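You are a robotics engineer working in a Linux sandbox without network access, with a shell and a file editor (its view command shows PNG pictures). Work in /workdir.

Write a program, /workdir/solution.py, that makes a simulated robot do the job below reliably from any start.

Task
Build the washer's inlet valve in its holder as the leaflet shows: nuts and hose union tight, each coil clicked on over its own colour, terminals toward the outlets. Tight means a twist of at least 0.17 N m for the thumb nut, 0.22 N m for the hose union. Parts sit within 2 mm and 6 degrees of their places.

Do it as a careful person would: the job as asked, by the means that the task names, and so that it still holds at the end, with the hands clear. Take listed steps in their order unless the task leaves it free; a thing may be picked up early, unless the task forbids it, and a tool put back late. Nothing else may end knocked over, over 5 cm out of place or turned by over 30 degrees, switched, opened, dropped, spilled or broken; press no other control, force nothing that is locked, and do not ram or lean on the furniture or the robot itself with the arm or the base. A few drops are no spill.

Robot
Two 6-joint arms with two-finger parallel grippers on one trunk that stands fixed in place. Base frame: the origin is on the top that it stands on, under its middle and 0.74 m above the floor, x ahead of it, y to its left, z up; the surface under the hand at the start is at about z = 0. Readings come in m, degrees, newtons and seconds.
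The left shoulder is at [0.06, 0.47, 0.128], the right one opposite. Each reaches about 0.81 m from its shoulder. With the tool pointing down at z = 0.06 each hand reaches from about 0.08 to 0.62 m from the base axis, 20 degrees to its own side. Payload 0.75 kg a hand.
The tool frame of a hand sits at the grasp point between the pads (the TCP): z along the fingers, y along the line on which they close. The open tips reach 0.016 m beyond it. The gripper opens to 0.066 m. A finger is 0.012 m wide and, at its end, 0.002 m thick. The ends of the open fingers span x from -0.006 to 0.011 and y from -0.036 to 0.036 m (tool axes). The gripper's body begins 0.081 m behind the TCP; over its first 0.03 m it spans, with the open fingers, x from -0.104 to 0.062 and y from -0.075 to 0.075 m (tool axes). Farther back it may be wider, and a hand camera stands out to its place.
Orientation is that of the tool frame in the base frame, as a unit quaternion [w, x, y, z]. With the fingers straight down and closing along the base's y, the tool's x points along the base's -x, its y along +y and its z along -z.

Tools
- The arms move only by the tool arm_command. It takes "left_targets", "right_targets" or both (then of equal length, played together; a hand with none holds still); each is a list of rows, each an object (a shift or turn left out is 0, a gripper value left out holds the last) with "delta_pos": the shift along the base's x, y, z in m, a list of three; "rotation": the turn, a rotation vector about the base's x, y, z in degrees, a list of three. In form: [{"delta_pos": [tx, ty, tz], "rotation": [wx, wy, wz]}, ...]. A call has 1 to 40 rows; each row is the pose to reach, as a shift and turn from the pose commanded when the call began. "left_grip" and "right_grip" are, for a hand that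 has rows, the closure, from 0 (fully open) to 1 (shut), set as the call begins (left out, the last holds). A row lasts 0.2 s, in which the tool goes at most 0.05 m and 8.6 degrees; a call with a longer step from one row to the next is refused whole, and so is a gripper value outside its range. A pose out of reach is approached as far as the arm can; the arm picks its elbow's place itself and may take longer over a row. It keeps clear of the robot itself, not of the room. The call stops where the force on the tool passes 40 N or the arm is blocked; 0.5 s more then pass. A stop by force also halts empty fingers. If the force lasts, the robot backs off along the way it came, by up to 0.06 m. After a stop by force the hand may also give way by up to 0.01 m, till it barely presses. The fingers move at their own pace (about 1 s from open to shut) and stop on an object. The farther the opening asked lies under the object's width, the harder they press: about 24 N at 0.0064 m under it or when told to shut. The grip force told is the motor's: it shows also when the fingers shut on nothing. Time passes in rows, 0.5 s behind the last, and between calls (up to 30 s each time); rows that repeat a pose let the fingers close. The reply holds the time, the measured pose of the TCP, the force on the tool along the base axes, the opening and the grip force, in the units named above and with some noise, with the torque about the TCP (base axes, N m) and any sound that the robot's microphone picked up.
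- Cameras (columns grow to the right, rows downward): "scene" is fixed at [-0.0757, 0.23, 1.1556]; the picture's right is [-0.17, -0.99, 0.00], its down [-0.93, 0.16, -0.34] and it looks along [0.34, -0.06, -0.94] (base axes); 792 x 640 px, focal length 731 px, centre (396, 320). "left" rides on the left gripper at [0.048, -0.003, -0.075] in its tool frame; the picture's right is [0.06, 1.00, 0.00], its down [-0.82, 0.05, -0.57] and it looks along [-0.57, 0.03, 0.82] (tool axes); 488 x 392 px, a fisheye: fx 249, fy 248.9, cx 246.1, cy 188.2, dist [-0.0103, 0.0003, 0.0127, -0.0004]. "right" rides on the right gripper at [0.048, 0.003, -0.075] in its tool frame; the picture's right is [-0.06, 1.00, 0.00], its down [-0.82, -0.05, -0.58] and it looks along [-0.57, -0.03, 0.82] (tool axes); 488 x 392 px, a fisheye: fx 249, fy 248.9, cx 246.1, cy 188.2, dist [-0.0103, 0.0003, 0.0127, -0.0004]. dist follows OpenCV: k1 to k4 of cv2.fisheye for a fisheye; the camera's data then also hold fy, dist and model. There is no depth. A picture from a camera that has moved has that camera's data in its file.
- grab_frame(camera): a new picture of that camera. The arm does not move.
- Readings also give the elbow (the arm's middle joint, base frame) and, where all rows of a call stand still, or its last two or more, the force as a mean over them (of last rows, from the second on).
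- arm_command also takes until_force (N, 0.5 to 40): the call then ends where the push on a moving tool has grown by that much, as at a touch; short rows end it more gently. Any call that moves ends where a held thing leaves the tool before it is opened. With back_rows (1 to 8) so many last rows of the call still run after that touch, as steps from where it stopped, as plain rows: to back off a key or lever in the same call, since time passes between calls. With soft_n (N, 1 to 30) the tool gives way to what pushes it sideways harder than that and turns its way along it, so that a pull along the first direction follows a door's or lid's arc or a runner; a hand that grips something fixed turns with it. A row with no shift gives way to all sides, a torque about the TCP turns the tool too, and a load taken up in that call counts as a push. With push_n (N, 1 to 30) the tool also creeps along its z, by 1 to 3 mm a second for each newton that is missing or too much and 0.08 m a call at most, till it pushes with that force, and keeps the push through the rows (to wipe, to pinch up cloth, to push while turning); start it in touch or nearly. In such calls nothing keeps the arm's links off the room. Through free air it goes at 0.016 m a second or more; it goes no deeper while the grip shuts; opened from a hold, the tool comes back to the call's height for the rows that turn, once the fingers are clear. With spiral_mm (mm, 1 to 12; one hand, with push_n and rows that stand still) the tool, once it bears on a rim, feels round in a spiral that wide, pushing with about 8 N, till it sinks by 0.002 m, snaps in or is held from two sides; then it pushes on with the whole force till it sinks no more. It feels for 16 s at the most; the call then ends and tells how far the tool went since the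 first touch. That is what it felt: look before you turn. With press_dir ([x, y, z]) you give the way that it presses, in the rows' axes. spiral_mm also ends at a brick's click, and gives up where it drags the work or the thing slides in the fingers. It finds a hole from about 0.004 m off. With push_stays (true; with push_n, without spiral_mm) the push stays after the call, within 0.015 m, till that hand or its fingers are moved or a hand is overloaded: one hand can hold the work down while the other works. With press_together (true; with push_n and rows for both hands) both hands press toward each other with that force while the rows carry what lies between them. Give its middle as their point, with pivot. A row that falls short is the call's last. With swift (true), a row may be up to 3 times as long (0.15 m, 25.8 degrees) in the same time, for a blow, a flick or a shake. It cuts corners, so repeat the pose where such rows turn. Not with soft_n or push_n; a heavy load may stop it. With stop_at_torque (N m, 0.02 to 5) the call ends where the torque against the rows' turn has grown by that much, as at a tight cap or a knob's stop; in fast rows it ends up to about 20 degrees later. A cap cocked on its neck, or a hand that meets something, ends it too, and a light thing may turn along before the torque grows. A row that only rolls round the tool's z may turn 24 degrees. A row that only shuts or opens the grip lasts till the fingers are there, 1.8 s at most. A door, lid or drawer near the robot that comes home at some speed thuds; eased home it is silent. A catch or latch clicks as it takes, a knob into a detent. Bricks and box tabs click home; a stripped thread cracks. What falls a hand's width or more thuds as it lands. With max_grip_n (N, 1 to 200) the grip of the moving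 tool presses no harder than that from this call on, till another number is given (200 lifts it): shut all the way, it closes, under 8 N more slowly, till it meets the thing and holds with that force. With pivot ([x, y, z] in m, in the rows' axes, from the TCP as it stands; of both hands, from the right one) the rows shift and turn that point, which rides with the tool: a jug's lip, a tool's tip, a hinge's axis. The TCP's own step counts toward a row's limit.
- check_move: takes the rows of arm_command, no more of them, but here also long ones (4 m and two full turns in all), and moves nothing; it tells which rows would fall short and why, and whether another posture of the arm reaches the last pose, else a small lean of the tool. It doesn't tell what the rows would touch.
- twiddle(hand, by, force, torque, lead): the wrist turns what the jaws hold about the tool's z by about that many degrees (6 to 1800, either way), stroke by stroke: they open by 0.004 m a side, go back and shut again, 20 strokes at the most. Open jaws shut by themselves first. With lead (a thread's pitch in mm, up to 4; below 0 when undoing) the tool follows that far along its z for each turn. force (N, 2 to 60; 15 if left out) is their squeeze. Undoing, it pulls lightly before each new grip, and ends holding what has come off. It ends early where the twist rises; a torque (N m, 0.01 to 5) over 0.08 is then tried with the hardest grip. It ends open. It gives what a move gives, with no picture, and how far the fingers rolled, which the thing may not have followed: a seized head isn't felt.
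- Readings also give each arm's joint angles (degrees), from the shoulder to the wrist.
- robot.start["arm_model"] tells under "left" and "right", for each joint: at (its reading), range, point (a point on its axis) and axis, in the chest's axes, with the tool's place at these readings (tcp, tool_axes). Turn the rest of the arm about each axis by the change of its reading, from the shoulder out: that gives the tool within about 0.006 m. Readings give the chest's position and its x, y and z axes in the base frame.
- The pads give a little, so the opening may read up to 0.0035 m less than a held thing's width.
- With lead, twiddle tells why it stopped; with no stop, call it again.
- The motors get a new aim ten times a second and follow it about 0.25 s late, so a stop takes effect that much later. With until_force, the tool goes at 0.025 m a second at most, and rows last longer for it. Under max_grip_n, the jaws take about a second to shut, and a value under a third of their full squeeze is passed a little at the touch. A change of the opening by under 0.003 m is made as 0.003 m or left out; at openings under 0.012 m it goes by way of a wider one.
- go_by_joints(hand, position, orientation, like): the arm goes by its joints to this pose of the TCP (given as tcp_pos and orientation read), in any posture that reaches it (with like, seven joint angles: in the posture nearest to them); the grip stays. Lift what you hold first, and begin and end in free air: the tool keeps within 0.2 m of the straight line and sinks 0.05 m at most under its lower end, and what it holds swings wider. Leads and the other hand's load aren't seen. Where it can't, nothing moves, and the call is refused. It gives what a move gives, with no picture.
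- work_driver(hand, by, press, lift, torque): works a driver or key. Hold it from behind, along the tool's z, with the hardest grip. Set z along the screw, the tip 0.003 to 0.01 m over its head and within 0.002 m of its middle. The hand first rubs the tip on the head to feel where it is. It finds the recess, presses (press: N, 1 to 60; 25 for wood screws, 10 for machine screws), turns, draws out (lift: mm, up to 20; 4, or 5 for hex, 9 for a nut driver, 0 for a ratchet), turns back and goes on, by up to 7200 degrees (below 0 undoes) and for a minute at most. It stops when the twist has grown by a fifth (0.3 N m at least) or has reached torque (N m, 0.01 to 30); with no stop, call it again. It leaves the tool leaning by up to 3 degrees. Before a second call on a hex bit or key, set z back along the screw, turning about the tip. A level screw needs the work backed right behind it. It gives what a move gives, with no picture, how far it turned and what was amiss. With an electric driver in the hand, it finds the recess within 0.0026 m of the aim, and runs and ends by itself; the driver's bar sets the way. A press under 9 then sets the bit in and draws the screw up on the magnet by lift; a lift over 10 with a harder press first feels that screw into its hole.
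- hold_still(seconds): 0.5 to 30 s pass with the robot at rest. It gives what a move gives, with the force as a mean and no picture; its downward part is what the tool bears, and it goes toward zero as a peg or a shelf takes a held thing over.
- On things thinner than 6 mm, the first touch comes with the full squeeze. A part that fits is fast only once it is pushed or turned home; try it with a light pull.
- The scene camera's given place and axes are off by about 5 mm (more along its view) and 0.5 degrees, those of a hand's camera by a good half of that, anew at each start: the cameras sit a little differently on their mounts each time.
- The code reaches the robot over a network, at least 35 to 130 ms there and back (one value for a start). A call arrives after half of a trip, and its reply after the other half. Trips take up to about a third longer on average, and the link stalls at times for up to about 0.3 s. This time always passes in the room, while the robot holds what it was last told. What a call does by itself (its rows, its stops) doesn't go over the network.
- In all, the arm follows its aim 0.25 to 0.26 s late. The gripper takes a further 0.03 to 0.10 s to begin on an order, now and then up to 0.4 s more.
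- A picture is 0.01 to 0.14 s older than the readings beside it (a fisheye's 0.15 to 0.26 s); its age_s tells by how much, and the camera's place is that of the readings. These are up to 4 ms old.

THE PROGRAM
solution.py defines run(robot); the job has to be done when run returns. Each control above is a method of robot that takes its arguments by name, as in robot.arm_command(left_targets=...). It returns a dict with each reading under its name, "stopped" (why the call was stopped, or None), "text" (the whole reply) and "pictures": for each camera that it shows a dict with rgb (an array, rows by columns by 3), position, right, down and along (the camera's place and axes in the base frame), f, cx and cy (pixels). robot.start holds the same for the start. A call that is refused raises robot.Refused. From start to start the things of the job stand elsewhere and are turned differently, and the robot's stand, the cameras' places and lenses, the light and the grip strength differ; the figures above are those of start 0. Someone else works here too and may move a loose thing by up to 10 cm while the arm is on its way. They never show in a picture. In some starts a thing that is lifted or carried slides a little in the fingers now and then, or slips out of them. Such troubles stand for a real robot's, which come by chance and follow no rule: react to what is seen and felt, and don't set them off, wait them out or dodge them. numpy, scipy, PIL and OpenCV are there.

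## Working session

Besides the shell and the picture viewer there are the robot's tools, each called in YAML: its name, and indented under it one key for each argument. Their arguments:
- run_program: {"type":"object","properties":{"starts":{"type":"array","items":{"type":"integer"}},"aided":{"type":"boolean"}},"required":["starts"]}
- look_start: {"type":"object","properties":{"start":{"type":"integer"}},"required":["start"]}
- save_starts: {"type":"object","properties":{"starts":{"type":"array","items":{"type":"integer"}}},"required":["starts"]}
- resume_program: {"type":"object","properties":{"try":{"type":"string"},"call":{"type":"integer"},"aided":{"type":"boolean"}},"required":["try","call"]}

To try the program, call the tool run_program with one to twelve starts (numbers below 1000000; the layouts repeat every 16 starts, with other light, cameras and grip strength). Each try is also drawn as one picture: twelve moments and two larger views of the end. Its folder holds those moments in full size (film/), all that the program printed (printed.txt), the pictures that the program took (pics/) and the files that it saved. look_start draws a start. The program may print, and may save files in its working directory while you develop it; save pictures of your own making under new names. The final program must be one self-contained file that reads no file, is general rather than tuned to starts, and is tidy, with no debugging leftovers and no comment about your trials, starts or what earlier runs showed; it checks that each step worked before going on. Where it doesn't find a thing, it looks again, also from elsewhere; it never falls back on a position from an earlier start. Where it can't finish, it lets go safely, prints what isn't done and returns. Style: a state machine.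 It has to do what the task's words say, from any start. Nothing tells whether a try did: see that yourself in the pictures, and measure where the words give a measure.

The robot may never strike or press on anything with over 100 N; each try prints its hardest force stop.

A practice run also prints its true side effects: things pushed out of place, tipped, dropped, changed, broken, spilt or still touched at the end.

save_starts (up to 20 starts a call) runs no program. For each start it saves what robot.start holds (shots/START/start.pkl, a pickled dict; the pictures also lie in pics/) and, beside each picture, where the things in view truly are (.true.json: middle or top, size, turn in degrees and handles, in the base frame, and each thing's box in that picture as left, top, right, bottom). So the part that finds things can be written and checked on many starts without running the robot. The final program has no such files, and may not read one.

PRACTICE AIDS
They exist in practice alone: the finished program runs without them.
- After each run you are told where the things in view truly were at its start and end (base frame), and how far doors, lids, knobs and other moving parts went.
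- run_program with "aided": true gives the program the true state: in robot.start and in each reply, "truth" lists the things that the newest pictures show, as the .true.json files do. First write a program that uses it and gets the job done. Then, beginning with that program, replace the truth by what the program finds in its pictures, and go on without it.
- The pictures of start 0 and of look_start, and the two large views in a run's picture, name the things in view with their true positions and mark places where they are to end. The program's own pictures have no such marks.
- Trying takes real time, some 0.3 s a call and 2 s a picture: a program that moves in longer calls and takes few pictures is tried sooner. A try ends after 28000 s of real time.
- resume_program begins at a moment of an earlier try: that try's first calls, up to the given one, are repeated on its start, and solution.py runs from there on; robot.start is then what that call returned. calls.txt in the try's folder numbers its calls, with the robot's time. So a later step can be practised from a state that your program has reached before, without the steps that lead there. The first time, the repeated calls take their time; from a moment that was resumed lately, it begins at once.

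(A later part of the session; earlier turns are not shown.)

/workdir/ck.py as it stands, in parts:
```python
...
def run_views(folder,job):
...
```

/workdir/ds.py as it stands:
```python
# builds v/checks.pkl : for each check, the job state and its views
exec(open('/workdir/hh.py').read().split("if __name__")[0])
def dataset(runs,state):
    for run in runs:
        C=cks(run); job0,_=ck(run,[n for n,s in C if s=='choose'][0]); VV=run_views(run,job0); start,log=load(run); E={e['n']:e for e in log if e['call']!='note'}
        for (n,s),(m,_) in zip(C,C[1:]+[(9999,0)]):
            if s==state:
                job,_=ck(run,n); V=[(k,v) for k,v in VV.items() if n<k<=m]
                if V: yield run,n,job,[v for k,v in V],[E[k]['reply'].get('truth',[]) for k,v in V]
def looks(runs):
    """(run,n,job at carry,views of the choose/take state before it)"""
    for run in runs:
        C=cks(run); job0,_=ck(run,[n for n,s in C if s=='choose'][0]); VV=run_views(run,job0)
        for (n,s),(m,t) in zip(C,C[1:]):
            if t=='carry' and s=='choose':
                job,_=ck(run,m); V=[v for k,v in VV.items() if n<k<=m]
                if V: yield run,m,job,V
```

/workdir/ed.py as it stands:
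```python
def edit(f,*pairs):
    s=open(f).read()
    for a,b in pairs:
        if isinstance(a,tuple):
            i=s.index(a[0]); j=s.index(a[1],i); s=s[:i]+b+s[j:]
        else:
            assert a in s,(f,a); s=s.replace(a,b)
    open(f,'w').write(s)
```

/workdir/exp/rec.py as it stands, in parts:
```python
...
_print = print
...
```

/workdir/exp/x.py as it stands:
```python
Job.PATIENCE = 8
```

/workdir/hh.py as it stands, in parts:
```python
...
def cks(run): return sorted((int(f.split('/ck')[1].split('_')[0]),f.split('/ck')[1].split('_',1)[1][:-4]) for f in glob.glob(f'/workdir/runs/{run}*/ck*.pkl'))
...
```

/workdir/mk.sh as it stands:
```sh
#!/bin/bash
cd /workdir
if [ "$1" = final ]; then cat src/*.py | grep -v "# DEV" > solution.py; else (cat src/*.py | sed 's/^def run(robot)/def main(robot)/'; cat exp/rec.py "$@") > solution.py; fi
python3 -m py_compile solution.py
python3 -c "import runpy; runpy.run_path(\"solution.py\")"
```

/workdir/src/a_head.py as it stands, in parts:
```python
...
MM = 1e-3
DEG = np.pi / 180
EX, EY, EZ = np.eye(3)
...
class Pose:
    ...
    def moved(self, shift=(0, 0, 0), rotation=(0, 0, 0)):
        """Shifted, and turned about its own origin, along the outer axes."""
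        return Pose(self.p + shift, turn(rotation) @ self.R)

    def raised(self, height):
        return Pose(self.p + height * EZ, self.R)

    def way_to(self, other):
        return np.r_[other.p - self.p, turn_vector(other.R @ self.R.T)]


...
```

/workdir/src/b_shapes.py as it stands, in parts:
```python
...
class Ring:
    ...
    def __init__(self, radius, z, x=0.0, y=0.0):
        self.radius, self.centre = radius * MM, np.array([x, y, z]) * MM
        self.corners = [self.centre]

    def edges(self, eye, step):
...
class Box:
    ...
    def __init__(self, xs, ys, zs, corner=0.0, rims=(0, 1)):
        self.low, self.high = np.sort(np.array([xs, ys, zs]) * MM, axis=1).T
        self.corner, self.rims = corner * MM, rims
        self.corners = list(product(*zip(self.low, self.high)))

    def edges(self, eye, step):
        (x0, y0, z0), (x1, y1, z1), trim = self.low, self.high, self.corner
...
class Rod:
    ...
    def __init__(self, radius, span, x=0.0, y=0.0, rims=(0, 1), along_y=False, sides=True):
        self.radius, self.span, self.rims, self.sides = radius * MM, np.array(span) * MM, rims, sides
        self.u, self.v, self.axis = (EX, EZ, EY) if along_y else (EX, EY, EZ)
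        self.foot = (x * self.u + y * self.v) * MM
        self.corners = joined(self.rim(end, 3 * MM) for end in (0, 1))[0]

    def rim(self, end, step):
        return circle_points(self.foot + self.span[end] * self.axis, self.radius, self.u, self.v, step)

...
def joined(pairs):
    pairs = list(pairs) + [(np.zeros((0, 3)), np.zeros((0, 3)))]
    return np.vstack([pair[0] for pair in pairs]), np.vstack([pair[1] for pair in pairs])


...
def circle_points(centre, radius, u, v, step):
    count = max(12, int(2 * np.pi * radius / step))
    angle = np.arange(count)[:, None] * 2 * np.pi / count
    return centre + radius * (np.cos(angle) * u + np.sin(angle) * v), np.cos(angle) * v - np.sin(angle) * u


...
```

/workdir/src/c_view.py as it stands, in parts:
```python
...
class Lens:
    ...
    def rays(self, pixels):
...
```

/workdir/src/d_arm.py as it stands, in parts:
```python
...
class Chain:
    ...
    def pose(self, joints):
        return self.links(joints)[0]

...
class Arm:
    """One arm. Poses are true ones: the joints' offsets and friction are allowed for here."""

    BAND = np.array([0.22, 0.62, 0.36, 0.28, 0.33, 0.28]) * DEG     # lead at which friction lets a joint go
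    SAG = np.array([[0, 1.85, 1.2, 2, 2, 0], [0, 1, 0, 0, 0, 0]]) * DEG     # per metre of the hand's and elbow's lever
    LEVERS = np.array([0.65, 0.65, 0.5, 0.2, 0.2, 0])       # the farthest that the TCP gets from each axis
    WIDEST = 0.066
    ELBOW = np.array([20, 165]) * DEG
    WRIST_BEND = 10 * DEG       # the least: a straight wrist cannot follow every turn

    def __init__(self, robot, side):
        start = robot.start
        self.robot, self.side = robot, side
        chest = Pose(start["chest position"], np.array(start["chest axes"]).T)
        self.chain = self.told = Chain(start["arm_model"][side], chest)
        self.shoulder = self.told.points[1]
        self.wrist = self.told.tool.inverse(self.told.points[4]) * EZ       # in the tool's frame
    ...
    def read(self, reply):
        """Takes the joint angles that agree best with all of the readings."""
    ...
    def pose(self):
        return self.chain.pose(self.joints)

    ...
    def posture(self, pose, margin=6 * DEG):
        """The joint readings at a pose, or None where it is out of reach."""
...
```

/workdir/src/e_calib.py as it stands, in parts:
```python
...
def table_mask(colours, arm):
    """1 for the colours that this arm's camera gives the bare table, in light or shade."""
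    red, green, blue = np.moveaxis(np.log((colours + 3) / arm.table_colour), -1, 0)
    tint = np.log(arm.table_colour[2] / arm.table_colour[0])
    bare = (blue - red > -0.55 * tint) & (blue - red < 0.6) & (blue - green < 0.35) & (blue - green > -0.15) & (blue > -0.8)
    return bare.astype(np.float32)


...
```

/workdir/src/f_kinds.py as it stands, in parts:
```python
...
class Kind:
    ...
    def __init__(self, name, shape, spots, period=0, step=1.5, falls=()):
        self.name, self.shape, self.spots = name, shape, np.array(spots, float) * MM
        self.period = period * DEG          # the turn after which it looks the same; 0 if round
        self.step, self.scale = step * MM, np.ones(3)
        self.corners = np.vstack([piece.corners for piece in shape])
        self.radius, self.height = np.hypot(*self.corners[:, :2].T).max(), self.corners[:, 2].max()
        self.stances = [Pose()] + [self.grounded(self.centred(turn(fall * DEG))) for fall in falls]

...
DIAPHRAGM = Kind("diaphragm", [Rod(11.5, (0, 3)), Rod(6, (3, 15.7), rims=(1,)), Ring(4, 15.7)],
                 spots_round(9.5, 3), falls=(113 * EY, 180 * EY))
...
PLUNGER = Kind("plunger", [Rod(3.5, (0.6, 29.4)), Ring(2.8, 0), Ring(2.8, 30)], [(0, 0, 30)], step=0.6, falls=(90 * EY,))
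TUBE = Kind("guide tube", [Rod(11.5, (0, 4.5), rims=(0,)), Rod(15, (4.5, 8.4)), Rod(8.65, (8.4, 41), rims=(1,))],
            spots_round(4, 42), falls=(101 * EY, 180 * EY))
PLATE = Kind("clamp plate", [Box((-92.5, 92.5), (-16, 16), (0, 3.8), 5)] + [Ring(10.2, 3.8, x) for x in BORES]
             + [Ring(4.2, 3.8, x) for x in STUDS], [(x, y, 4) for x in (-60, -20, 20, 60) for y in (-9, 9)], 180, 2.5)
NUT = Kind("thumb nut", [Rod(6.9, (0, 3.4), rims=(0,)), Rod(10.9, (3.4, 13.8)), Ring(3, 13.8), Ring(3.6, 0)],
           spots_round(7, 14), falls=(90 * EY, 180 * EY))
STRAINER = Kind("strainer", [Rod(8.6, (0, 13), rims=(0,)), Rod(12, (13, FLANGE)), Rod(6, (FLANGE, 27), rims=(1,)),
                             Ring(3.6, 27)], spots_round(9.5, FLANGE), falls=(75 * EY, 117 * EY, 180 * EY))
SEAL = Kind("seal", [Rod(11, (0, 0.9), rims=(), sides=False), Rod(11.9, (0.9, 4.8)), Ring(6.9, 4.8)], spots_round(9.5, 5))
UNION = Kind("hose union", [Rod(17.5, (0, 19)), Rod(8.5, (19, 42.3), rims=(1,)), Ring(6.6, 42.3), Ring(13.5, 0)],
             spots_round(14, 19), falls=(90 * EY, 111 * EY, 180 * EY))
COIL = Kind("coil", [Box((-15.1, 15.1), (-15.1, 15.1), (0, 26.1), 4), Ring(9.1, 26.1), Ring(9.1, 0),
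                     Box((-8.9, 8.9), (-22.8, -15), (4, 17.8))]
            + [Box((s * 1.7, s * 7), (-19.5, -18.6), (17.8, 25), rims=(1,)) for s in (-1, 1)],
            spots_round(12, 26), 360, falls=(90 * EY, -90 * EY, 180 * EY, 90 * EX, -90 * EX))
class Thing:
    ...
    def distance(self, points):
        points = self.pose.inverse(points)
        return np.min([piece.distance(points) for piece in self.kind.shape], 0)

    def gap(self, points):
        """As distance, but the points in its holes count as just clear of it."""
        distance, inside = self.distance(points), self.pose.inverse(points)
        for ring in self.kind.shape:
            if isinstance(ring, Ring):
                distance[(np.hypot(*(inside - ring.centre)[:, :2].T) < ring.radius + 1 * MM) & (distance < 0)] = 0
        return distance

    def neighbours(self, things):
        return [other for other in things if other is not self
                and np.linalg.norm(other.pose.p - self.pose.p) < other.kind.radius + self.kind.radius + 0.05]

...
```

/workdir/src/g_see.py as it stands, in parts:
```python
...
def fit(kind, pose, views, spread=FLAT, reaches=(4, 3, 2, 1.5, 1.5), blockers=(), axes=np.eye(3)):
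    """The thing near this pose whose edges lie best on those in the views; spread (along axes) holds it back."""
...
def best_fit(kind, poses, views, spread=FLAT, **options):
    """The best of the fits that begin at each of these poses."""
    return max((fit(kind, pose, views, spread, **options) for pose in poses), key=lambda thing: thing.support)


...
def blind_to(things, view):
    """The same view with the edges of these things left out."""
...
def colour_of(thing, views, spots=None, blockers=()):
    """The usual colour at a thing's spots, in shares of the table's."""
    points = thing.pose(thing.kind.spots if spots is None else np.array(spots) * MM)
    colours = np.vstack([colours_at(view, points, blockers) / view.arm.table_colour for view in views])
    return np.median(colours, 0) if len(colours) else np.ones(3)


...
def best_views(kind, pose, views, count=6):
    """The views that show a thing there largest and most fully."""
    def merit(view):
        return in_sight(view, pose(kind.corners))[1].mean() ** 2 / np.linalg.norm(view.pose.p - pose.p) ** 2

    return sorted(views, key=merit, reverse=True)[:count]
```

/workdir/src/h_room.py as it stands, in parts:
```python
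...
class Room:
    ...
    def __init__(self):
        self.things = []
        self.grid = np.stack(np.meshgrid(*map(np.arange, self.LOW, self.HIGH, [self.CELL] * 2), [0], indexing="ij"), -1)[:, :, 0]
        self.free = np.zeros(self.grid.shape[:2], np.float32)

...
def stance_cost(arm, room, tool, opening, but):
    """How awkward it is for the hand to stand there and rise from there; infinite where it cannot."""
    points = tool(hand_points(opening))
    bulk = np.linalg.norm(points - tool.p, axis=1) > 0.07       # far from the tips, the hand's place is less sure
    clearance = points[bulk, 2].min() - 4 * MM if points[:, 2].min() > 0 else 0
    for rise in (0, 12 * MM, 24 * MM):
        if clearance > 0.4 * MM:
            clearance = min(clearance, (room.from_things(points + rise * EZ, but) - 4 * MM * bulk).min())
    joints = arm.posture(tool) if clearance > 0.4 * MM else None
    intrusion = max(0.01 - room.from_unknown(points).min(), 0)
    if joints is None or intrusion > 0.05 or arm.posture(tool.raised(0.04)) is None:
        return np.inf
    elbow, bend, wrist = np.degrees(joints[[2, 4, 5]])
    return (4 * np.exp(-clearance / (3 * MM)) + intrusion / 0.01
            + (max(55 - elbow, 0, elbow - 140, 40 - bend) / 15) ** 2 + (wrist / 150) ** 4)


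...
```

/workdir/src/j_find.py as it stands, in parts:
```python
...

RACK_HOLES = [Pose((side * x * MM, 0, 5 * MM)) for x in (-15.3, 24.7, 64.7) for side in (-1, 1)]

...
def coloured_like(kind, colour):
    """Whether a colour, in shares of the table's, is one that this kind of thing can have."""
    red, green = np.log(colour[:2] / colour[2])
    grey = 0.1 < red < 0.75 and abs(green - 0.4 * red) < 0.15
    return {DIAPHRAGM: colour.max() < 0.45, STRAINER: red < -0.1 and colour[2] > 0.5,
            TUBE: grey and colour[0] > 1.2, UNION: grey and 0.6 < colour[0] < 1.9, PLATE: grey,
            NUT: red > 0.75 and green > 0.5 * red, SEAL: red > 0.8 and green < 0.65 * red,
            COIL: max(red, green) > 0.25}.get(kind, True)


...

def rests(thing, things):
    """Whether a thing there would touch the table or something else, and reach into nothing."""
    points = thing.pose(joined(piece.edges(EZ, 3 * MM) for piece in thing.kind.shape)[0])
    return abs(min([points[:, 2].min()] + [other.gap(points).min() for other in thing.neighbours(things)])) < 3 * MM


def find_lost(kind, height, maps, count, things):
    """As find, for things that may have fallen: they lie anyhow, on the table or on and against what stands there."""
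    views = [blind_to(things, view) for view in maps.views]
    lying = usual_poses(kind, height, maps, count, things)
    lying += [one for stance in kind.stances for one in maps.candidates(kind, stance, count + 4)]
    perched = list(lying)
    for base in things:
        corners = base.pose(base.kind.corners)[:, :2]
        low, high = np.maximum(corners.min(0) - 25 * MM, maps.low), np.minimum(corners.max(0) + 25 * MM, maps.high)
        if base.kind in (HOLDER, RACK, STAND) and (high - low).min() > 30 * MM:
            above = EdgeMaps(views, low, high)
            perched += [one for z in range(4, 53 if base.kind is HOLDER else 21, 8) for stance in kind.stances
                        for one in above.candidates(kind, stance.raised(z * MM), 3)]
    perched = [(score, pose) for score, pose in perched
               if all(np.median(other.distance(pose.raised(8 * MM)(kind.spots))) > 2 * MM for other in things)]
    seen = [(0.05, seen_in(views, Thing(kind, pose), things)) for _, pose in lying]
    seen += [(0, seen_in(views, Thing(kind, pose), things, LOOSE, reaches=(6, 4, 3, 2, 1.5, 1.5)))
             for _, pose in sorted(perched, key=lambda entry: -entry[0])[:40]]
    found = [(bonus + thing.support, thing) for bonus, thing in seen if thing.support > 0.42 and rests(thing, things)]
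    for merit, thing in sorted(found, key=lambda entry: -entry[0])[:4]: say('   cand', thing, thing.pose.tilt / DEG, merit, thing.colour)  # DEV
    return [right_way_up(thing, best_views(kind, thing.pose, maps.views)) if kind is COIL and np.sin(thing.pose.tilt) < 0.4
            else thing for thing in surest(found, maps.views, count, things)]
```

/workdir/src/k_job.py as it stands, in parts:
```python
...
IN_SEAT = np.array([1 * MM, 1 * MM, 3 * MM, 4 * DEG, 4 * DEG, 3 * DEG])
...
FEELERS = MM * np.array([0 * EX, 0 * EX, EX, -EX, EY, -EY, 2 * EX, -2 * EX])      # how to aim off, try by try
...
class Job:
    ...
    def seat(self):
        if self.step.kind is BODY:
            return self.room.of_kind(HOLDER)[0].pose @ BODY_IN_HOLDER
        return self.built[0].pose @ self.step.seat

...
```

View /workdir/v/m.png

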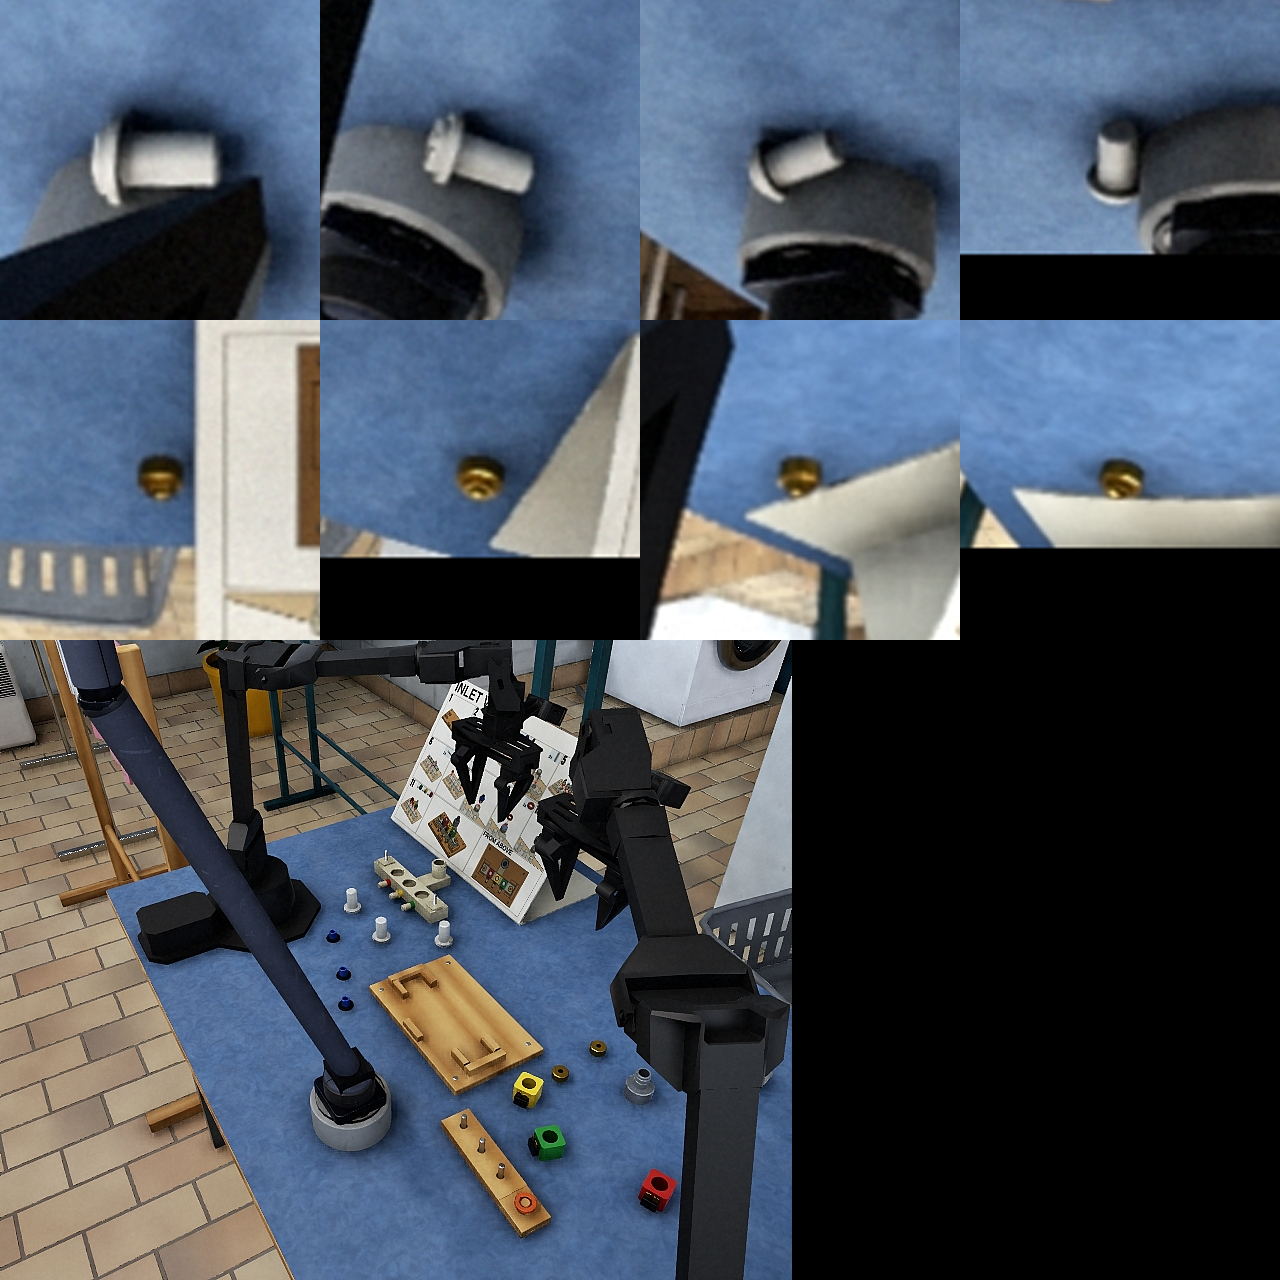

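```bash
cd /workdir; python3 - <<'E'
from ed import edit
edit('src/b_shapes.py',
("        self.corners = [self.centre]\n","        self.corners, self.core = [self.centre], np.zeros((0, 3))\n"),
("        self.corners = list(product(*zip(self.low, self.high)))\n","        self.corners = list(product(*zip(self.low, self.high)))\n        self.core = self.low + list(product((0.1, 0.9), (0.1, 0.9), (0.25, 0.5, 0.75))) * (self.high - self.low)\n"),
("        self.corners = joined(self.rim(end, 3 * MM) for end in (0, 1))[0]\n","        self.corners = joined(self.rim(end, 3 * MM) for end in (0, 1))[0]\n        self.core = joined(circle_points(self.foot + along * self.axis, 0.8 * self.radius, self.u, self.v, 4 * MM)\n                           for along in np.linspace(*self.span, 5)[1:-1])[0]\n"),
)
edit('src/f_kinds.py',
("        self.corners = np.vstack([piece.corners for piece in shape])\n","        self.corners = np.vstack([piece.corners for piece in shape])\n        self.core = np.vstack([piece.core for piece in shape])      # points within its walls\n"))
edit('src/g_see.py',
('''    """The usual colour at a thing's spots, in shares of the table's."""
    points = thing.pose(thing.kind.spots if spots is None else np.array(spots) * MM)
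''','''    """The usual colour at a thing's spots (all over it, if it is fallen), in shares of the table's."""
    points = thing.pose(np.array(spots) * MM if spots else thing.kind.core if thing.fallen else thing.kind.spots)
'''))
edit('src/h_room.py',
('''    joints = arm.posture(tool) if clearance > 0.4 * MM else None
''','''    clearance = min(clearance, np.hypot(*(points - arm.shoulder)[:, :2].T).min() - arm.GIRTH)
    joints = arm.posture(tool) if clearance > 0.4 * MM else None
'''),
('''    return (4 * np.exp(-clearance / (3 * MM)) + intrusion / 0.01
''','''    mishaps = np.reshape([tool.way_to(pose) for pose in room.mishaps], (-1, 6)) / (0.04, 0.04, 0.1, 0.5, 0.5, 0.5)
    return (4 * np.exp(-clearance / (3 * MM)) + intrusion / 0.01 + 3 * np.exp(-(mishaps ** 2).sum(1)).sum()
'''),
("        self.things = []\n","        self.things, self.mishaps = [], []      # a mishap is a pose at which the hand lately met with trouble\n"))
edit('src/d_arm.py',
("    WIDEST = 0.066\n","    WIDEST = 0.066\n    GIRTH = 0.088       # how near the hand may come to the axis of its own shoulder\n"))
edit('src/j_find.py',
(("def rests","def find_lost"),'''def rests(thing, things):
    """Whether a thing there would touch the table or something else, and reach into nothing."""
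    edges, core = thing.pose(joined(piece.edges(EZ, 3 * MM) for piece in thing.kind.shape)[0]), thing.pose(thing.kind.core)
    near = thing.neighbours(things)
    return (abs(min([edges[:, 2].min()] + [other.gap(edges).min() for other in near])) < 3 * MM
            and all((other.gap(core) < -1 * MM).mean() < 0.1 for other in near))


def strangers(views, things):
    """Places where several views show something small on the bare table that is none of these things."""
    places, found = [], []
    for view in views:
        _, _, stats, centres = cv2.connectedComponentsWithStats((table_mask(view.image, view.arm) * view.clear == 0).astype(np.uint8))
        for area, ray in zip(stats[1:, cv2.CC_STAT_AREA], view.lens.rays(centres[1:]) @ view.pose.R.T):
            reach = (view.pose.p[2] - 8 * MM) / max(-ray[2], 1e-3)
            place = view.pose.p + reach * ray
            if reach < 0.5 and 8 * MM < np.sqrt(area) * reach / view.lens.focal[0] < 50 * MM and not any(
                    thing.distance([place])[0] < 15 * MM or np.linalg.norm(thing.middle - place) < 25 * MM for thing in things):
                places.append(place)
    places = np.reshape(places, (-1, 3))
    while len(places):
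        near = np.linalg.norm(places[:, None] - places, axis=2) < 15 * MM
        most = near[near.sum(1).argmax()]
        if most.sum() < 2:
            break
        found.append(places[most].mean(0))
        places = places[np.linalg.norm(places - found[-1], axis=1) > 0.06]
    return found


'''),
("NUT: red > 0.75 and green > 0.5 * red, SEAL: red > 0.8 and green < 0.65 * red,\n            COIL: max(red, green) > 0.25}","NUT: red > 0.75 and green > 0.5 * red and colour[0] > 0.35,\n            SEAL: red > 0.8 and green < 0.65 * red and colour[0] > 0.5,\n            COIL: max(red, green) > 0.25 and colour.max() > 0.35}"))
E
./mk.sh exp/x.py; cat > t13.py <<'E'
exec(open('/workdir/ds.py').read())
say=lambda *a:_print(*map(_fmt,a))
np.set_printoptions(precision=2,suppress=True,linewidth=200)
# core colours of things in surveys, and strangers
for run in ('037_start46','037_start47','036_start33','034_start42','034_start54','036_start45'):
    C=cks(run); n=[n for n,s in C if s=='choose'][0]; job,_=ck(run,n); VV=run_views(run,job); V=[v for k,v in VV.items() if k<=n]
    T=job.room.things
    for k in (PLUNGER,TUBE,NUT,UNION,STRAINER,DIAPHRAGM):
        say(run[4:],k.name,*[colour_of(t,best_views(k,t.pose,V),(k.core/MM).tolist(),t.neighbours(T)) for t in T if t.kind is k])
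    say('strangers',*[p.round(3) for p in strangers(V,T)], '| without nuts, plungers, diaphragms',len(strangers(V,[t for t in T if t.kind not in (NUT,DIAPHRAGM)])))
    if run=='037_start46':
        for a,b in ((1254,1268),(1269,1376),(1926,1939),(602,615),(616,722)):
            m=[n for n,s in C if n>=b][0]; j,_=ck(run,m); say(a,'strangers',*[p.round(3) for p in strangers([v for k,v in VV.items() if a<=k<=b],j.room.things)])
E
python3 t13.py
```

```text
start46 plunger [1.37 0.8  0.4 ] [1.48 0.91 0.52] [1.38 0.81 0.41]
start46 guide tube [1.78 1.4  1.15] [1.88 1.48 1.22] [1.59 1.26 1.05]
start46 thumb nut [1.57 0.99 0.32] [1.17 0.69 0.22]
start46 hose union [0.94 0.76 0.63]
start46 strainer [0.35 0.46 0.87]
start46 diaphragm [0.15 0.18 0.41] [0.16 0.2  0.39] [0.14 0.18 0.37]
strangers | without nuts, plungers, diaphragms 5
1254 strangers
1269 strangers [0.55 0.18 0.01]
1926 strangers [0.06 0.2  0.01]
602 strangers
616 strangers
start47 plunger [1.46 0.84 0.47] [1.43 0.85 0.46] [1.48 0.86 0.47]
start47 guide tube [1.59 1.26 1.05] [1.82 1.42 1.17] [1.33 1.07 0.91]
start47 thumb nut [1.71 1.   0.26] [2.24 1.41 0.47]
start47 hose union [0.82 0.67 0.59]
start47 strainer [0.38 0.54 0.99]
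start47 diaphragm [0.18 0.26 0.5 ] [0.17 0.23 0.4 ] [0.18 0.24 0.41]
strangers [ 0.04 -0.    0.01] [0.24 0.41 0.01] | without nuts, plungers, diaphragms 5
start33 plunger [1.26 0.81 0.53] [1.26 0.81 0.51] [1.38 0.84 0.49]
start33 guide tube [1.63 1.27 1.09] [1.5  1.19 1.02] [1.47 1.17 1.  ]
start33 thumb nut [1.76 1.14 0.42] [1.68 1.17 0.48]
start33 hose union [1.01 0.84 0.75]
start33 strainer [0.38 0.52 0.95]
start33 diaphragm [0.15 0.2  0.43] [0.16 0.22 0.4 ] [0.2  0.26 0.47]
strangers [0.06 0.01 0.01] [ 0.4  -0.28  0.01] | without nuts, plungers, diaphragms 7
start42 plunger [1.47 0.91 0.53] [1.33 0.85 0.53] [1.5  0.95 0.59]
start42 guide tube [1.52 1.2  1.03] [1.48 1.2  1.05] [1.65 1.3  1.13]
start42 thumb nut [1.28 0.74 0.21] [1.69 1.   0.31]
start42 hose union [0.81 0.67 0.6 ]
start42 strainer [0.41 0.5  0.92]
start42 diaphragm [0.13 0.16 0.32] [0.17 0.21 0.41] [0.16 0.18 0.32]
strangers [ 0.32 -0.17  0.01] | without nuts, plungers, diaphragms 4
start54 plunger [1.36 0.92 0.58] [1.3  0.84 0.51] [1.34 0.89 0.56]
start54 guide tube [1.79 1.39 1.19] [1.84 1.43 1.23] [1.61 1.27 1.1 ]
start54 thumb nut [1.19 0.74 0.22] [1.33 0.86 0.3 ]
start54 hose union [1.11 0.95 0.88]
start54 strainer [0.42 0.5  0.89]
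start54 diaphragm [0.15 0.24 0.51] [0.25 0.31 0.59] [0.22 0.24 0.47]
strangers [0.05 0.01 0.01] [ 0.4  -0.25  0.01] | without nuts, plungers, diaphragms 7
start45 plunger [1.31 0.9  0.63] [1.31 0.87 0.6 ] [1.33 0.9  0.62]
start45 guide tube [1.63 1.29 1.12] [1.44 1.16 1.01] [1.61 1.28 1.11]
start45 thumb nut [1.27 0.84 0.3 ] [1.16 0.73 0.24]
start45 hose union [0.81 0.69 0.65]
start45 strainer [0.33 0.5  0.9 ]
start45 diaphragm [0.2  0.25 0.44] [0.16 0.22 0.37] [0.15 0.2  0.34]
strangers [0.05 0.01 0.01] | without nuts, plungers, diaphragms 6
```

```bash
cd /workdir; python3 - <<'E'
from ed import edit
edit('src/j_find.py',
("DIAPHRAGM: colour.max() < 0.45, STRAINER: red < -0.1 and colour[2] > 0.5,\n            TUBE: grey and colour[0] > 1.2,","DIAPHRAGM: colour[0] < 0.3 and colour.max() < 0.7, STRAINER: red < -0.1 and colour[2] > 0.65,\n            TUBE: grey and colour[0] > 1.1,"),
("    places = np.reshape(places, (-1, 3))\n","    places = np.reshape([place for place in places if np.linalg.norm(place) > TRUNK], (-1, 3))\n"),
("RACK_HOLES =","TRUNK = 0.07        # the radius of the robot's own foot\nRACK_HOLES ="))
E
./mk.sh exp/x.py; cat > t14.py <<'E'
exec(open('/workdir/ds.py').read())
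say=lambda *a:_print(*map(_fmt,a))
np.set_printoptions(precision=2,suppress=True,linewidth=200)
def ins(job,views,blind):
    t=job.thing; seat,kind,B=t.pose,t.kind,t.neighbours(job.room.things)
    if blind: views=[blind_to(job.built,v) for v in views]
    home=fit(kind,seat,views,IN_SEAT,(2.5,2,1.5,1.5),B); high=best_fit(kind,[seat.raised(z*MM) for z in (4,8,12)],views,IN_SEAT,blockers=B)
    seen=high if high.support>home.support+.1 else home; w=seat.way_to(seen.pose)
    return '%.2f %.2f xy%.1f z%4.1f t%.1f'%(home.support,high.support,np.hypot(*w[:2])*1000,w[2]*1000,np.hypot(*w[3:5])/DEG)
out=[]
for run in sys.argv[1:]:
    C=cks(run); job0,_=ck(run,[n for n,s in C if s=='choose'][0]); VV=run_views(run,job0)
    for (n,s),(m,s2) in zip(C,C[1:]+[(9999,0)]):
        if s=='check':
            job,_=ck(run,n); V=[v for k,v in VV.items() if n<k<=m]; k=job.thing.kind
            if V and k in (DIAPHRAGM,PLATE,NUT,STRAINER,SEAL,UNION):
                out.append('%-10s %s %4d %-8s| %s | %s '%(k.name[-9:],run[4:][-2:],n,s2,ins(job,V[:1],0),ins(job,V[:1],1))+('|| %s | %s'%(ins(job,V,0),ins(job,V,1)) if len(V)>2 else ''))
_print('\n'.join(sorted(out)))
E
(python3 t14.py 037_start46 037_start47 034_start41 > v/a.txt &  python3 t14.py 036_start34 036_start45 034_start54 > v/b.txt; wait); sort v/a.txt v/b.txt
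```

```text
amp plate  34  482 choose  | 0.41 0.68 xy1.9 z 5.4 t2.2 | 0.33 0.39 xy0.8 z 1.2 t0.9 || 0.36 0.36 xy0.7 z 0.4 t3.2 | 0.41 0.44 xy0.7 z 0.4 t5.4
amp plate  41  536 choose  | 0.58 0.77 xy1.5 z 5.0 t1.6 | 0.66 0.73 xy0.7 z 1.5 t0.7 || 0.43 0.40 xy0.7 z 0.7 t0.6 | 0.36 0.43 xy0.5 z-0.1 t4.2
amp plate  45  479 choose  | 0.55 0.60 xy0.3 z 0.9 t0.3 | 0.76 0.79 xy0.3 z 0.5 t0.4 
amp plate  46 1224 choose  | 0.50 0.63 xy0.0 z 8.5 t1.0 | 0.22 0.45 xy0.4 z 7.3 t2.5 || 0.41 0.35 xy1.0 z 0.3 t2.4 | 0.37 0.47 xy1.7 z 1.0 t1.2
amp plate  47  955 recover | 0.14 0.34 xy1.6 z12.1 t1.5 | 0.04 0.10 xy0.1 z 0.4 t0.2 || 0.22 0.22 xy0.3 z-0.4 t5.3 | 0.15 0.16 xy0.6 z 0.3 t1.2
amp plate  47 1147 choose  | 0.45 0.65 xy1.2 z 5.5 t1.8 | 0.33 0.40 xy1.0 z-0.0 t0.7 || 0.49 0.51 xy0.7 z 0.5 t1.8 | 0.44 0.50 xy0.9 z 0.3 t0.3
amp plate  54  640 choose  | 0.47 0.65 xy0.8 z 6.5 t0.4 | 0.50 0.46 xy0.3 z 1.4 t0.7 || 0.34 0.32 xy0.5 z 0.5 t0.7 | 0.38 0.39 xy0.6 z 0.4 t2.6
diaphragm  34  174 choose  | 0.83 0.81 xy0.2 z 0.1 t1.9 | 0.83 0.81 xy0.2 z 0.1 t1.9 
diaphragm  34  201 choose  | 0.84 0.83 xy0.2 z-0.0 t1.8 | 0.84 0.83 xy0.2 z-0.0 t1.8 
diaphragm  34  229 choose  | 0.84 0.83 xy0.4 z 0.3 t2.0 | 0.84 0.83 xy0.4 z 0.3 t2.0 
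diaphragm  41  183 choose  | 0.76 0.67 xy0.2 z-0.1 t0.7 | 0.76 0.67 xy0.2 z-0.1 t0.7 
diaphragm  41  210 choose  | 0.78 0.44 xy0.3 z-0.1 t1.1 | 0.78 0.37 xy0.3 z-0.1 t1.1 
diaphragm  41  237 choose  | 0.82 0.79 xy0.1 z 0.5 t0.6 | 0.82 0.79 xy0.1 z 0.5 t0.6 
diaphragm  45  165 choose  | 0.84 0.61 xy0.1 z-0.4 t0.2 | 0.84 0.43 xy0.1 z-0.4 t0.2 
diaphragm  45  188 choose  | 0.85 0.83 xy0.4 z-0.1 t1.8 | 0.85 0.83 xy0.4 z-0.1 t1.8 
diaphragm  45  213 choose  | 0.82 0.62 xy0.4 z 0.1 t0.5 | 0.82 0.43 xy0.4 z 0.1 t0.5 
diaphragm  46  192 tamp    | 0.29 0.38 xy0.1 z 0.0 t0.5 | 0.29 0.29 xy0.1 z 0.0 t0.5 || 0.35 0.36 xy0.1 z 0.3 t0.6 | 0.35 0.36 xy0.1 z 0.3 t0.6
diaphragm  46  226 choose  | 0.82 0.82 xy0.2 z 1.5 t0.8 | 0.82 0.82 xy0.2 z 1.5 t0.8 
diaphragm  46  243 tamp    | 0.83 0.83 xy0.3 z 0.6 t1.3 | 0.83 0.83 xy0.3 z 0.6 t1.3 
diaphragm  46  271 tamp    | 0.83 0.82 xy0.4 z 0.3 t1.5 | 0.83 0.82 xy0.4 z 0.3 t1.5 
diaphragm  46  288 choose  | 0.83 0.82 xy0.4 z 0.8 t1.7 | 0.83 0.82 xy0.4 z 0.8 t1.7 
diaphragm  46  309 choose  | 0.85 0.48 xy0.4 z 0.1 t1.3 | 0.85 0.37 xy0.4 z 0.1 t1.3 
diaphragm  46  328 recover | 0.18 0.52 xy1.3 z13.5 t1.2 | 0.18 0.15 xy0.3 z-0.4 t1.4 || 0.16 0.35 xy0.4 z 7.5 t1.4 | 0.16 0.16 xy0.2 z 0.4 t0.6
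diaphragm  47  228 tamp    | 0.31 0.38 xy0.0 z 0.1 t0.4 | 0.31 0.33 xy0.0 z 0.1 t0.4 
diaphragm  47  248 tamp    | 0.40 0.82 xy0.4 z 4.0 t2.1 | 0.40 0.81 xy0.4 z 3.9 t2.2 || 0.42 0.57 xy0.3 z 5.0 t2.0 | 0.42 0.56 xy0.2 z 5.0 t2.0
diaphragm  47  282 choose  | 0.36 0.78 xy0.5 z 3.3 t3.0 | 0.36 0.77 xy0.4 z 3.3 t3.0 || 0.41 0.56 xy0.3 z 4.9 t2.1 | 0.41 0.54 xy0.2 z 4.9 t2.2
diaphragm  47  456 give_up | 0.37 0.53 xy0.2 z14.6 t1.3 | 0.37 0.58 xy0.1 z14.3 t0.7 || 0.30 0.60 xy0.6 z15.9 t0.3 | 0.30 0.65 xy0.6 z16.1 t0.1
diaphragm  54  278 choose  | 0.70 0.72 xy0.1 z 1.3 t0.4 | 0.70 0.72 xy0.1 z 1.3 t0.4 
diaphragm  54  309 choose  | 0.65 0.51 xy0.4 z 1.1 t1.3 | 0.65 0.33 xy0.4 z 1.1 t1.3 
diaphragm  54  339 choose  | 0.39 0.39 xy0.1 z 0.8 t0.2 | 0.39 0.38 xy0.1 z 0.8 t0.2 
ose union  34  973 choose  | 0.30 0.58 xy1.1 z 2.4 t0.6 | 0.32 0.60 xy1.0 z 2.4 t0.5 
ose union  41 1090 choose  | 0.31 0.34 xy0.9 z-0.7 t1.0 | 0.32 0.30 xy0.9 z-0.9 t1.0 
ose union  45  980 choose  | 0.30 0.37 xy0.4 z-0.2 t0.5 | 0.31 0.36 xy0.4 z-0.5 t0.6 || 0.43 0.40 xy0.8 z-0.3 t0.7 | 0.43 0.36 xy0.9 z-0.3 t1.0
ose union  46 2798 choose  | 0.39 0.41 xy0.5 z 0.1 t1.0 | 0.41 0.45 xy0.6 z 0.1 t1.2 
ose union  47 1777 choose  | 0.40 0.67 xy0.9 z 1.9 t0.6 | 0.42 0.72 xy0.9 z 1.8 t0.5 
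ose union  54 1180 choose  | 0.45 0.33 xy0.4 z 0.3 t0.2 | 0.44 0.31 xy0.3 z 0.2 t0.4 
seal       34  866 choose  | 0.49 0.52 xy0.6 z 0.6 t2.1 | 0.69 0.48 xy1.0 z 1.6 t1.9 
seal       41  985 choose  | 0.70 0.57 xy0.6 z 1.0 t2.2 | 0.60 0.55 xy0.5 z 0.8 t2.1 
seal       45  830 choose  | 0.55 0.69 xy0.7 z 3.6 t0.3 | 0.41 0.70 xy0.8 z 4.1 t0.8 || 0.56 0.64 xy0.7 z-0.8 t0.7 | 0.43 0.61 xy0.8 z 1.8 t2.2
seal       46 2407 choose  | 0.51 0.66 xy0.9 z 3.8 t1.3 | 0.75 0.78 xy0.9 z 2.0 t0.6 || 0.55 0.60 xy0.5 z-0.5 t1.5 | 0.68 0.69 xy1.1 z 0.5 t3.1
seal       47 1661 choose  | 0.58 0.70 xy0.3 z 3.4 t0.6 | 0.09 0.67 xy0.3 z 3.7 t1.1 || 0.49 0.58 xy0.9 z 0.3 t4.8 | 0.28 0.58 xy0.7 z 1.9 t1.3
seal       54 1037 tamp    | 0.22 0.34 xy0.3 z 4.4 t1.0 | 0.23 0.30 xy0.1 z-1.1 t1.5 || 0.27 0.41 xy0.1 z 8.1 t3.5 | 0.22 0.38 xy0.4 z 7.9 t1.7
seal       54 1062 choose  | 0.38 0.40 xy0.1 z 0.3 t0.6 | 0.35 0.20 xy0.1 z-0.6 t1.5 
strainer   34  821 choose  | 0.71 0.70 xy0.7 z-0.4 t1.1 | 0.49 0.20 xy0.2 z 2.0 t1.9 
strainer   41  819 choose  | 0.72 0.69 xy0.7 z-1.4 t0.9 | 0.54 0.56 xy0.2 z 1.0 t1.7 
strainer   45  745 choose  | 0.73 0.71 xy1.3 z-1.2 t1.3 | 0.64 0.74 xy1.0 z-0.8 t0.5 
strainer   46 1910 recover | 0.41 0.45 xy0.3 z 2.1 t0.7 | 0.14 0.15 xy0.0 z-0.0 t0.5 || 0.34 0.27 xy0.8 z-0.2 t2.0 | 0.20 0.20 xy0.2 z-0.2 t0.2
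strainer   46 2215 choose  | 0.66 0.64 xy0.7 z 0.1 t0.4 | 0.66 0.61 xy0.8 z-0.0 t0.3 
strainer   47 1585 choose  | 0.64 0.67 xy1.0 z 0.1 t1.0 | 0.61 0.60 xy1.0 z 0.3 t0.4 
strainer   54  934 choose  | 0.67 0.59 xy0.4 z-0.9 t1.5 | 0.61 0.58 xy0.1 z-0.0 t0.5 
thumb nut  34  635 choose  | 0.76 0.79 xy0.5 z 0.4 t1.6 | 0.78 0.79 xy0.4 z 0.4 t1.6 
thumb nut  34  779 choose  | 0.35 0.55 xy0.8 z 3.5 t0.7 | 0.32 0.55 xy0.8 z 3.3 t0.5 || 0.53 0.58 xy0.8 z 0.2 t1.4 | 0.51 0.63 xy1.1 z 2.2 t1.1
thumb nut  41  666 choose  | 0.72 0.71 xy0.8 z 0.4 t1.5 | 0.75 0.74 xy0.8 z 0.4 t1.4 
thumb nut  41  781 choose  | 0.58 0.62 xy0.7 z 0.1 t0.7 | 0.65 0.65 xy0.7 z 0.5 t1.2 
thumb nut  45  593 choose  | 0.74 0.75 xy0.1 z-0.1 t2.0 | 0.71 0.72 xy0.2 z-0.2 t1.8 
thumb nut  45  713 choose  | 0.53 0.55 xy0.5 z 0.2 t2.6 | 0.60 0.57 xy0.5 z 0.1 t2.8 
thumb nut  46 1637 choose  | 0.68 0.68 xy0.5 z 0.3 t1.1 | 0.67 0.66 xy0.5 z 0.4 t1.3 
thumb nut  47 1197 screw_again| 0.35 0.67 xy0.2 z 6.9 t2.0 | 0.38 0.72 xy0.5 z 5.9 t2.4 || 0.36 0.68 xy0.2 z 7.2 t2.8 | 0.39 0.69 xy0.2 z 7.1 t2.9
thumb nut  47 1282 choose  | 0.61 0.67 xy0.6 z 0.6 t0.6 | 0.61 0.67 xy0.6 z 0.7 t0.6 
thumb nut  47 1526 choose  | 0.41 0.51 xy0.5 z-0.4 t1.7 | 0.38 0.58 xy0.9 z 1.6 t1.8 
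thumb nut  54  789 choose  | 0.61 0.50 xy0.2 z-1.1 t0.7 | 0.62 0.50 xy0.3 z-1.1 t0.7 
thumb nut  54  896 choose  | 0.34 0.39 xy0.4 z 0.4 t1.9 | 0.35 0.40 xy0.3 z 0.5 t2.1 
```

```bash
cd /workdir; python3 - <<'E'
from ed import edit
edit('t14.py',("    if blind: views=[blind_to(job.built,v) for v in views]\n    home=fit(kind,seat,views,IN_SEAT,(2.5,2,1.5,1.5),B);","    home=best_fit(kind,[seat.moved(s) for s in (FEELERS[1:6] if blind else FEELERS[:1])],views,IN_SEAT,reaches=(2.5,2,1.5,1.5),blockers=B);"))
E
(python3 t14.py 037_start46 037_start47 034_start41 > v/a.txt &  python3 t14.py 036_start34 036_start45 034_start54 > v/b.txt; wait); sort v/a.txt v/b.txt | awk '{split($0,a,"|"); if (a[2]!=a[3] || length(a[5])) print}' | grep -v "0.8[0-9] .*| 0.8"
```

```text
amp plate  34  482 choose  | 0.41 0.68 xy1.9 z 5.4 t2.2 | 0.54 0.68 xy1.9 z 5.4 t2.2 || 0.36 0.36 xy0.7 z 0.4 t3.2 | 0.52 0.36 xy1.4 z 1.1 t0.4
amp plate  41  536 choose  | 0.58 0.77 xy1.5 z 5.0 t1.6 | 0.60 0.77 xy1.5 z 5.0 t1.6 || 0.43 0.40 xy0.7 z 0.7 t0.6 | 0.50 0.40 xy1.5 z 0.8 t0.4
amp plate  45  479 choose  | 0.55 0.60 xy0.3 z 0.9 t0.3 | 0.64 0.60 xy1.7 z 4.0 t1.2 
amp plate  46 1224 choose  | 0.50 0.63 xy0.0 z 8.5 t1.0 | 0.57 0.63 xy1.9 z 7.3 t1.7 || 0.41 0.35 xy1.0 z 0.3 t2.4 | 0.51 0.35 xy1.3 z 0.6 t1.6
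amp plate  47  955 recover | 0.14 0.34 xy1.6 z12.1 t1.5 | 0.27 0.34 xy1.2 z 0.5 t1.3 || 0.22 0.22 xy0.3 z-0.4 t5.3 | 0.23 0.22 xy0.7 z-1.1 t0.6
amp plate  47 1147 choose  | 0.45 0.65 xy1.2 z 5.5 t1.8 | 0.58 0.65 xy1.4 z 4.6 t2.4 || 0.49 0.51 xy0.7 z 0.5 t1.8 | 0.52 0.51 xy1.2 z 0.8 t1.9
amp plate  54  640 choose  | 0.47 0.65 xy0.8 z 6.5 t0.4 | 0.54 0.65 xy0.8 z 6.5 t0.4 || 0.34 0.32 xy0.5 z 0.5 t0.7 | 0.48 0.32 xy1.2 z 0.6 t0.8
diaphragm  41  210 choose  | 0.78 0.44 xy0.3 z-0.1 t1.1 | 0.80 0.44 xy1.0 z 0.7 t0.7 
diaphragm  46  192 tamp    | 0.29 0.38 xy0.1 z 0.0 t0.5 | 0.36 0.38 xy1.1 z-0.0 t0.3 || 0.35 0.36 xy0.1 z 0.3 t0.6 | 0.36 0.36 xy0.9 z 0.8 t0.6
diaphragm  46  328 recover | 0.18 0.52 xy1.3 z13.5 t1.2 | 0.18 0.52 xy1.3 z13.5 t1.2 || 0.16 0.35 xy0.4 z 7.5 t1.4 | 0.17 0.35 xy0.4 z 7.5 t1.4
diaphragm  47  228 tamp    | 0.31 0.38 xy0.0 z 0.1 t0.4 | 0.39 0.38 xy1.0 z-1.2 t0.9 
diaphragm  47  248 tamp    | 0.40 0.82 xy0.4 z 4.0 t2.1 | 0.44 0.82 xy0.4 z 4.0 t2.1 || 0.42 0.57 xy0.3 z 5.0 t2.0 | 0.42 0.57 xy0.3 z 5.0 t2.0
diaphragm  47  282 choose  | 0.36 0.78 xy0.5 z 3.3 t3.0 | 0.42 0.78 xy0.5 z 3.3 t3.0 || 0.41 0.56 xy0.3 z 4.9 t2.1 | 0.41 0.56 xy0.3 z 4.9 t2.1
diaphragm  47  456 give_up | 0.37 0.53 xy0.2 z14.6 t1.3 | 0.37 0.53 xy0.2 z14.6 t1.3 || 0.30 0.60 xy0.6 z15.9 t0.3 | 0.30 0.60 xy0.6 z15.9 t0.3
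diaphragm  54  309 choose  | 0.65 0.51 xy0.4 z 1.1 t1.3 | 0.68 0.51 xy1.0 z 1.5 t0.3 
diaphragm  54  339 choose  | 0.39 0.39 xy0.1 z 0.8 t0.2 | 0.59 0.39 xy1.3 z-0.3 t1.9 
ose union  34  973 choose  | 0.30 0.58 xy1.1 z 2.4 t0.6 | 0.37 0.58 xy1.1 z 2.4 t0.6 
ose union  41 1090 choose  | 0.31 0.34 xy0.9 z-0.7 t1.0 | 0.48 0.34 xy0.8 z 1.8 t0.1 
ose union  45  980 choose  | 0.30 0.37 xy0.4 z-0.2 t0.5 | 0.56 0.37 xy1.0 z 1.8 t0.6 || 0.43 0.40 xy0.8 z-0.3 t0.7 | 0.50 0.40 xy1.1 z 0.0 t0.1
ose union  46 2798 choose  | 0.39 0.41 xy0.5 z 0.1 t1.0 | 0.57 0.41 xy0.7 z 2.3 t0.6 
ose union  47 1777 choose  | 0.40 0.67 xy0.9 z 1.9 t0.6 | 0.66 0.67 xy1.0 z 1.6 t0.5 
ose union  54 1180 choose  | 0.45 0.33 xy0.4 z 0.3 t0.2 | 0.46 0.33 xy0.9 z 0.6 t0.4 
seal       34  866 choose  | 0.49 0.52 xy0.6 z 0.6 t2.1 | 0.70 0.52 xy1.5 z 2.5 t2.0 
seal       41  985 choose  | 0.70 0.57 xy0.6 z 1.0 t2.2 | 0.72 0.57 xy0.8 z 1.0 t1.4 
seal       45  830 choose  | 0.55 0.69 xy0.7 z 3.6 t0.3 | 0.65 0.69 xy0.8 z 2.4 t0.4 || 0.56 0.64 xy0.7 z-0.8 t0.7 | 0.58 0.64 xy1.1 z-0.3 t2.4
seal       46 2407 choose  | 0.51 0.66 xy0.9 z 3.8 t1.3 | 0.68 0.66 xy1.1 z 1.5 t1.5 || 0.55 0.60 xy0.5 z-0.5 t1.5 | 0.70 0.60 xy1.4 z 0.3 t2.4
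seal       47 1661 choose  | 0.58 0.70 xy0.3 z 3.4 t0.6 | 0.69 0.70 xy0.6 z 2.1 t1.3 || 0.49 0.58 xy0.9 z 0.3 t4.8 | 0.65 0.58 xy1.8 z-0.1 t5.5
seal       54 1037 tamp    | 0.22 0.34 xy0.3 z 4.4 t1.0 | 0.30 0.34 xy1.7 z 1.1 t2.1 || 0.27 0.41 xy0.1 z 8.1 t3.5 | 0.41 0.41 xy1.5 z 0.6 t2.7
seal       54 1062 choose  | 0.38 0.40 xy0.1 z 0.3 t0.6 | 0.39 0.40 xy0.9 z 0.7 t2.2 
strainer   34  821 choose  | 0.71 0.70 xy0.7 z-0.4 t1.1 | 0.73 0.70 xy0.7 z-0.6 t1.5 
strainer   46 1910 recover | 0.41 0.45 xy0.3 z 2.1 t0.7 | 0.43 0.45 xy0.9 z 3.1 t1.1 || 0.34 0.27 xy0.8 z-0.2 t2.0 | 0.34 0.27 xy0.8 z-0.2 t2.0
strainer   46 2215 choose  | 0.66 0.64 xy0.7 z 0.1 t0.4 | 0.66 0.64 xy0.8 z-0.4 t0.7 
strainer   47 1585 choose  | 0.64 0.67 xy1.0 z 0.1 t1.0 | 0.67 0.67 xy1.0 z-0.1 t0.8 
thumb nut  34  635 choose  | 0.76 0.79 xy0.5 z 0.4 t1.6 | 0.79 0.79 xy0.3 z-1.0 t3.9 
thumb nut  34  779 choose  | 0.35 0.55 xy0.8 z 3.5 t0.7 | 0.50 0.55 xy1.8 z-0.9 t3.5 || 0.53 0.58 xy0.8 z 0.2 t1.4 | 0.62 0.58 xy1.1 z 0.8 t1.3
thumb nut  41  781 choose  | 0.58 0.62 xy0.7 z 0.1 t0.7 | 0.64 0.62 xy1.1 z-1.1 t1.5 
thumb nut  45  593 choose  | 0.74 0.75 xy0.1 z-0.1 t2.0 | 0.74 0.75 xy0.4 z-0.7 t3.0 
thumb nut  47 1197 screw_again| 0.35 0.67 xy0.2 z 6.9 t2.0 | 0.59 0.67 xy1.2 z 2.7 t1.6 || 0.36 0.68 xy0.2 z 7.2 t2.8 | 0.38 0.68 xy0.2 z 7.2 t2.8
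thumb nut  47 1282 choose  | 0.61 0.67 xy0.6 z 0.6 t0.6 | 0.65 0.67 xy0.8 z 0.0 t1.6 
thumb nut  47 1526 choose  | 0.41 0.51 xy0.5 z-0.4 t1.7 | 0.64 0.51 xy1.1 z 1.1 t1.7 
thumb nut  54  896 choose  | 0.34 0.39 xy0.4 z 0.4 t1.9 | 0.47 0.39 xy1.5 z-1.4 t0.3 
```

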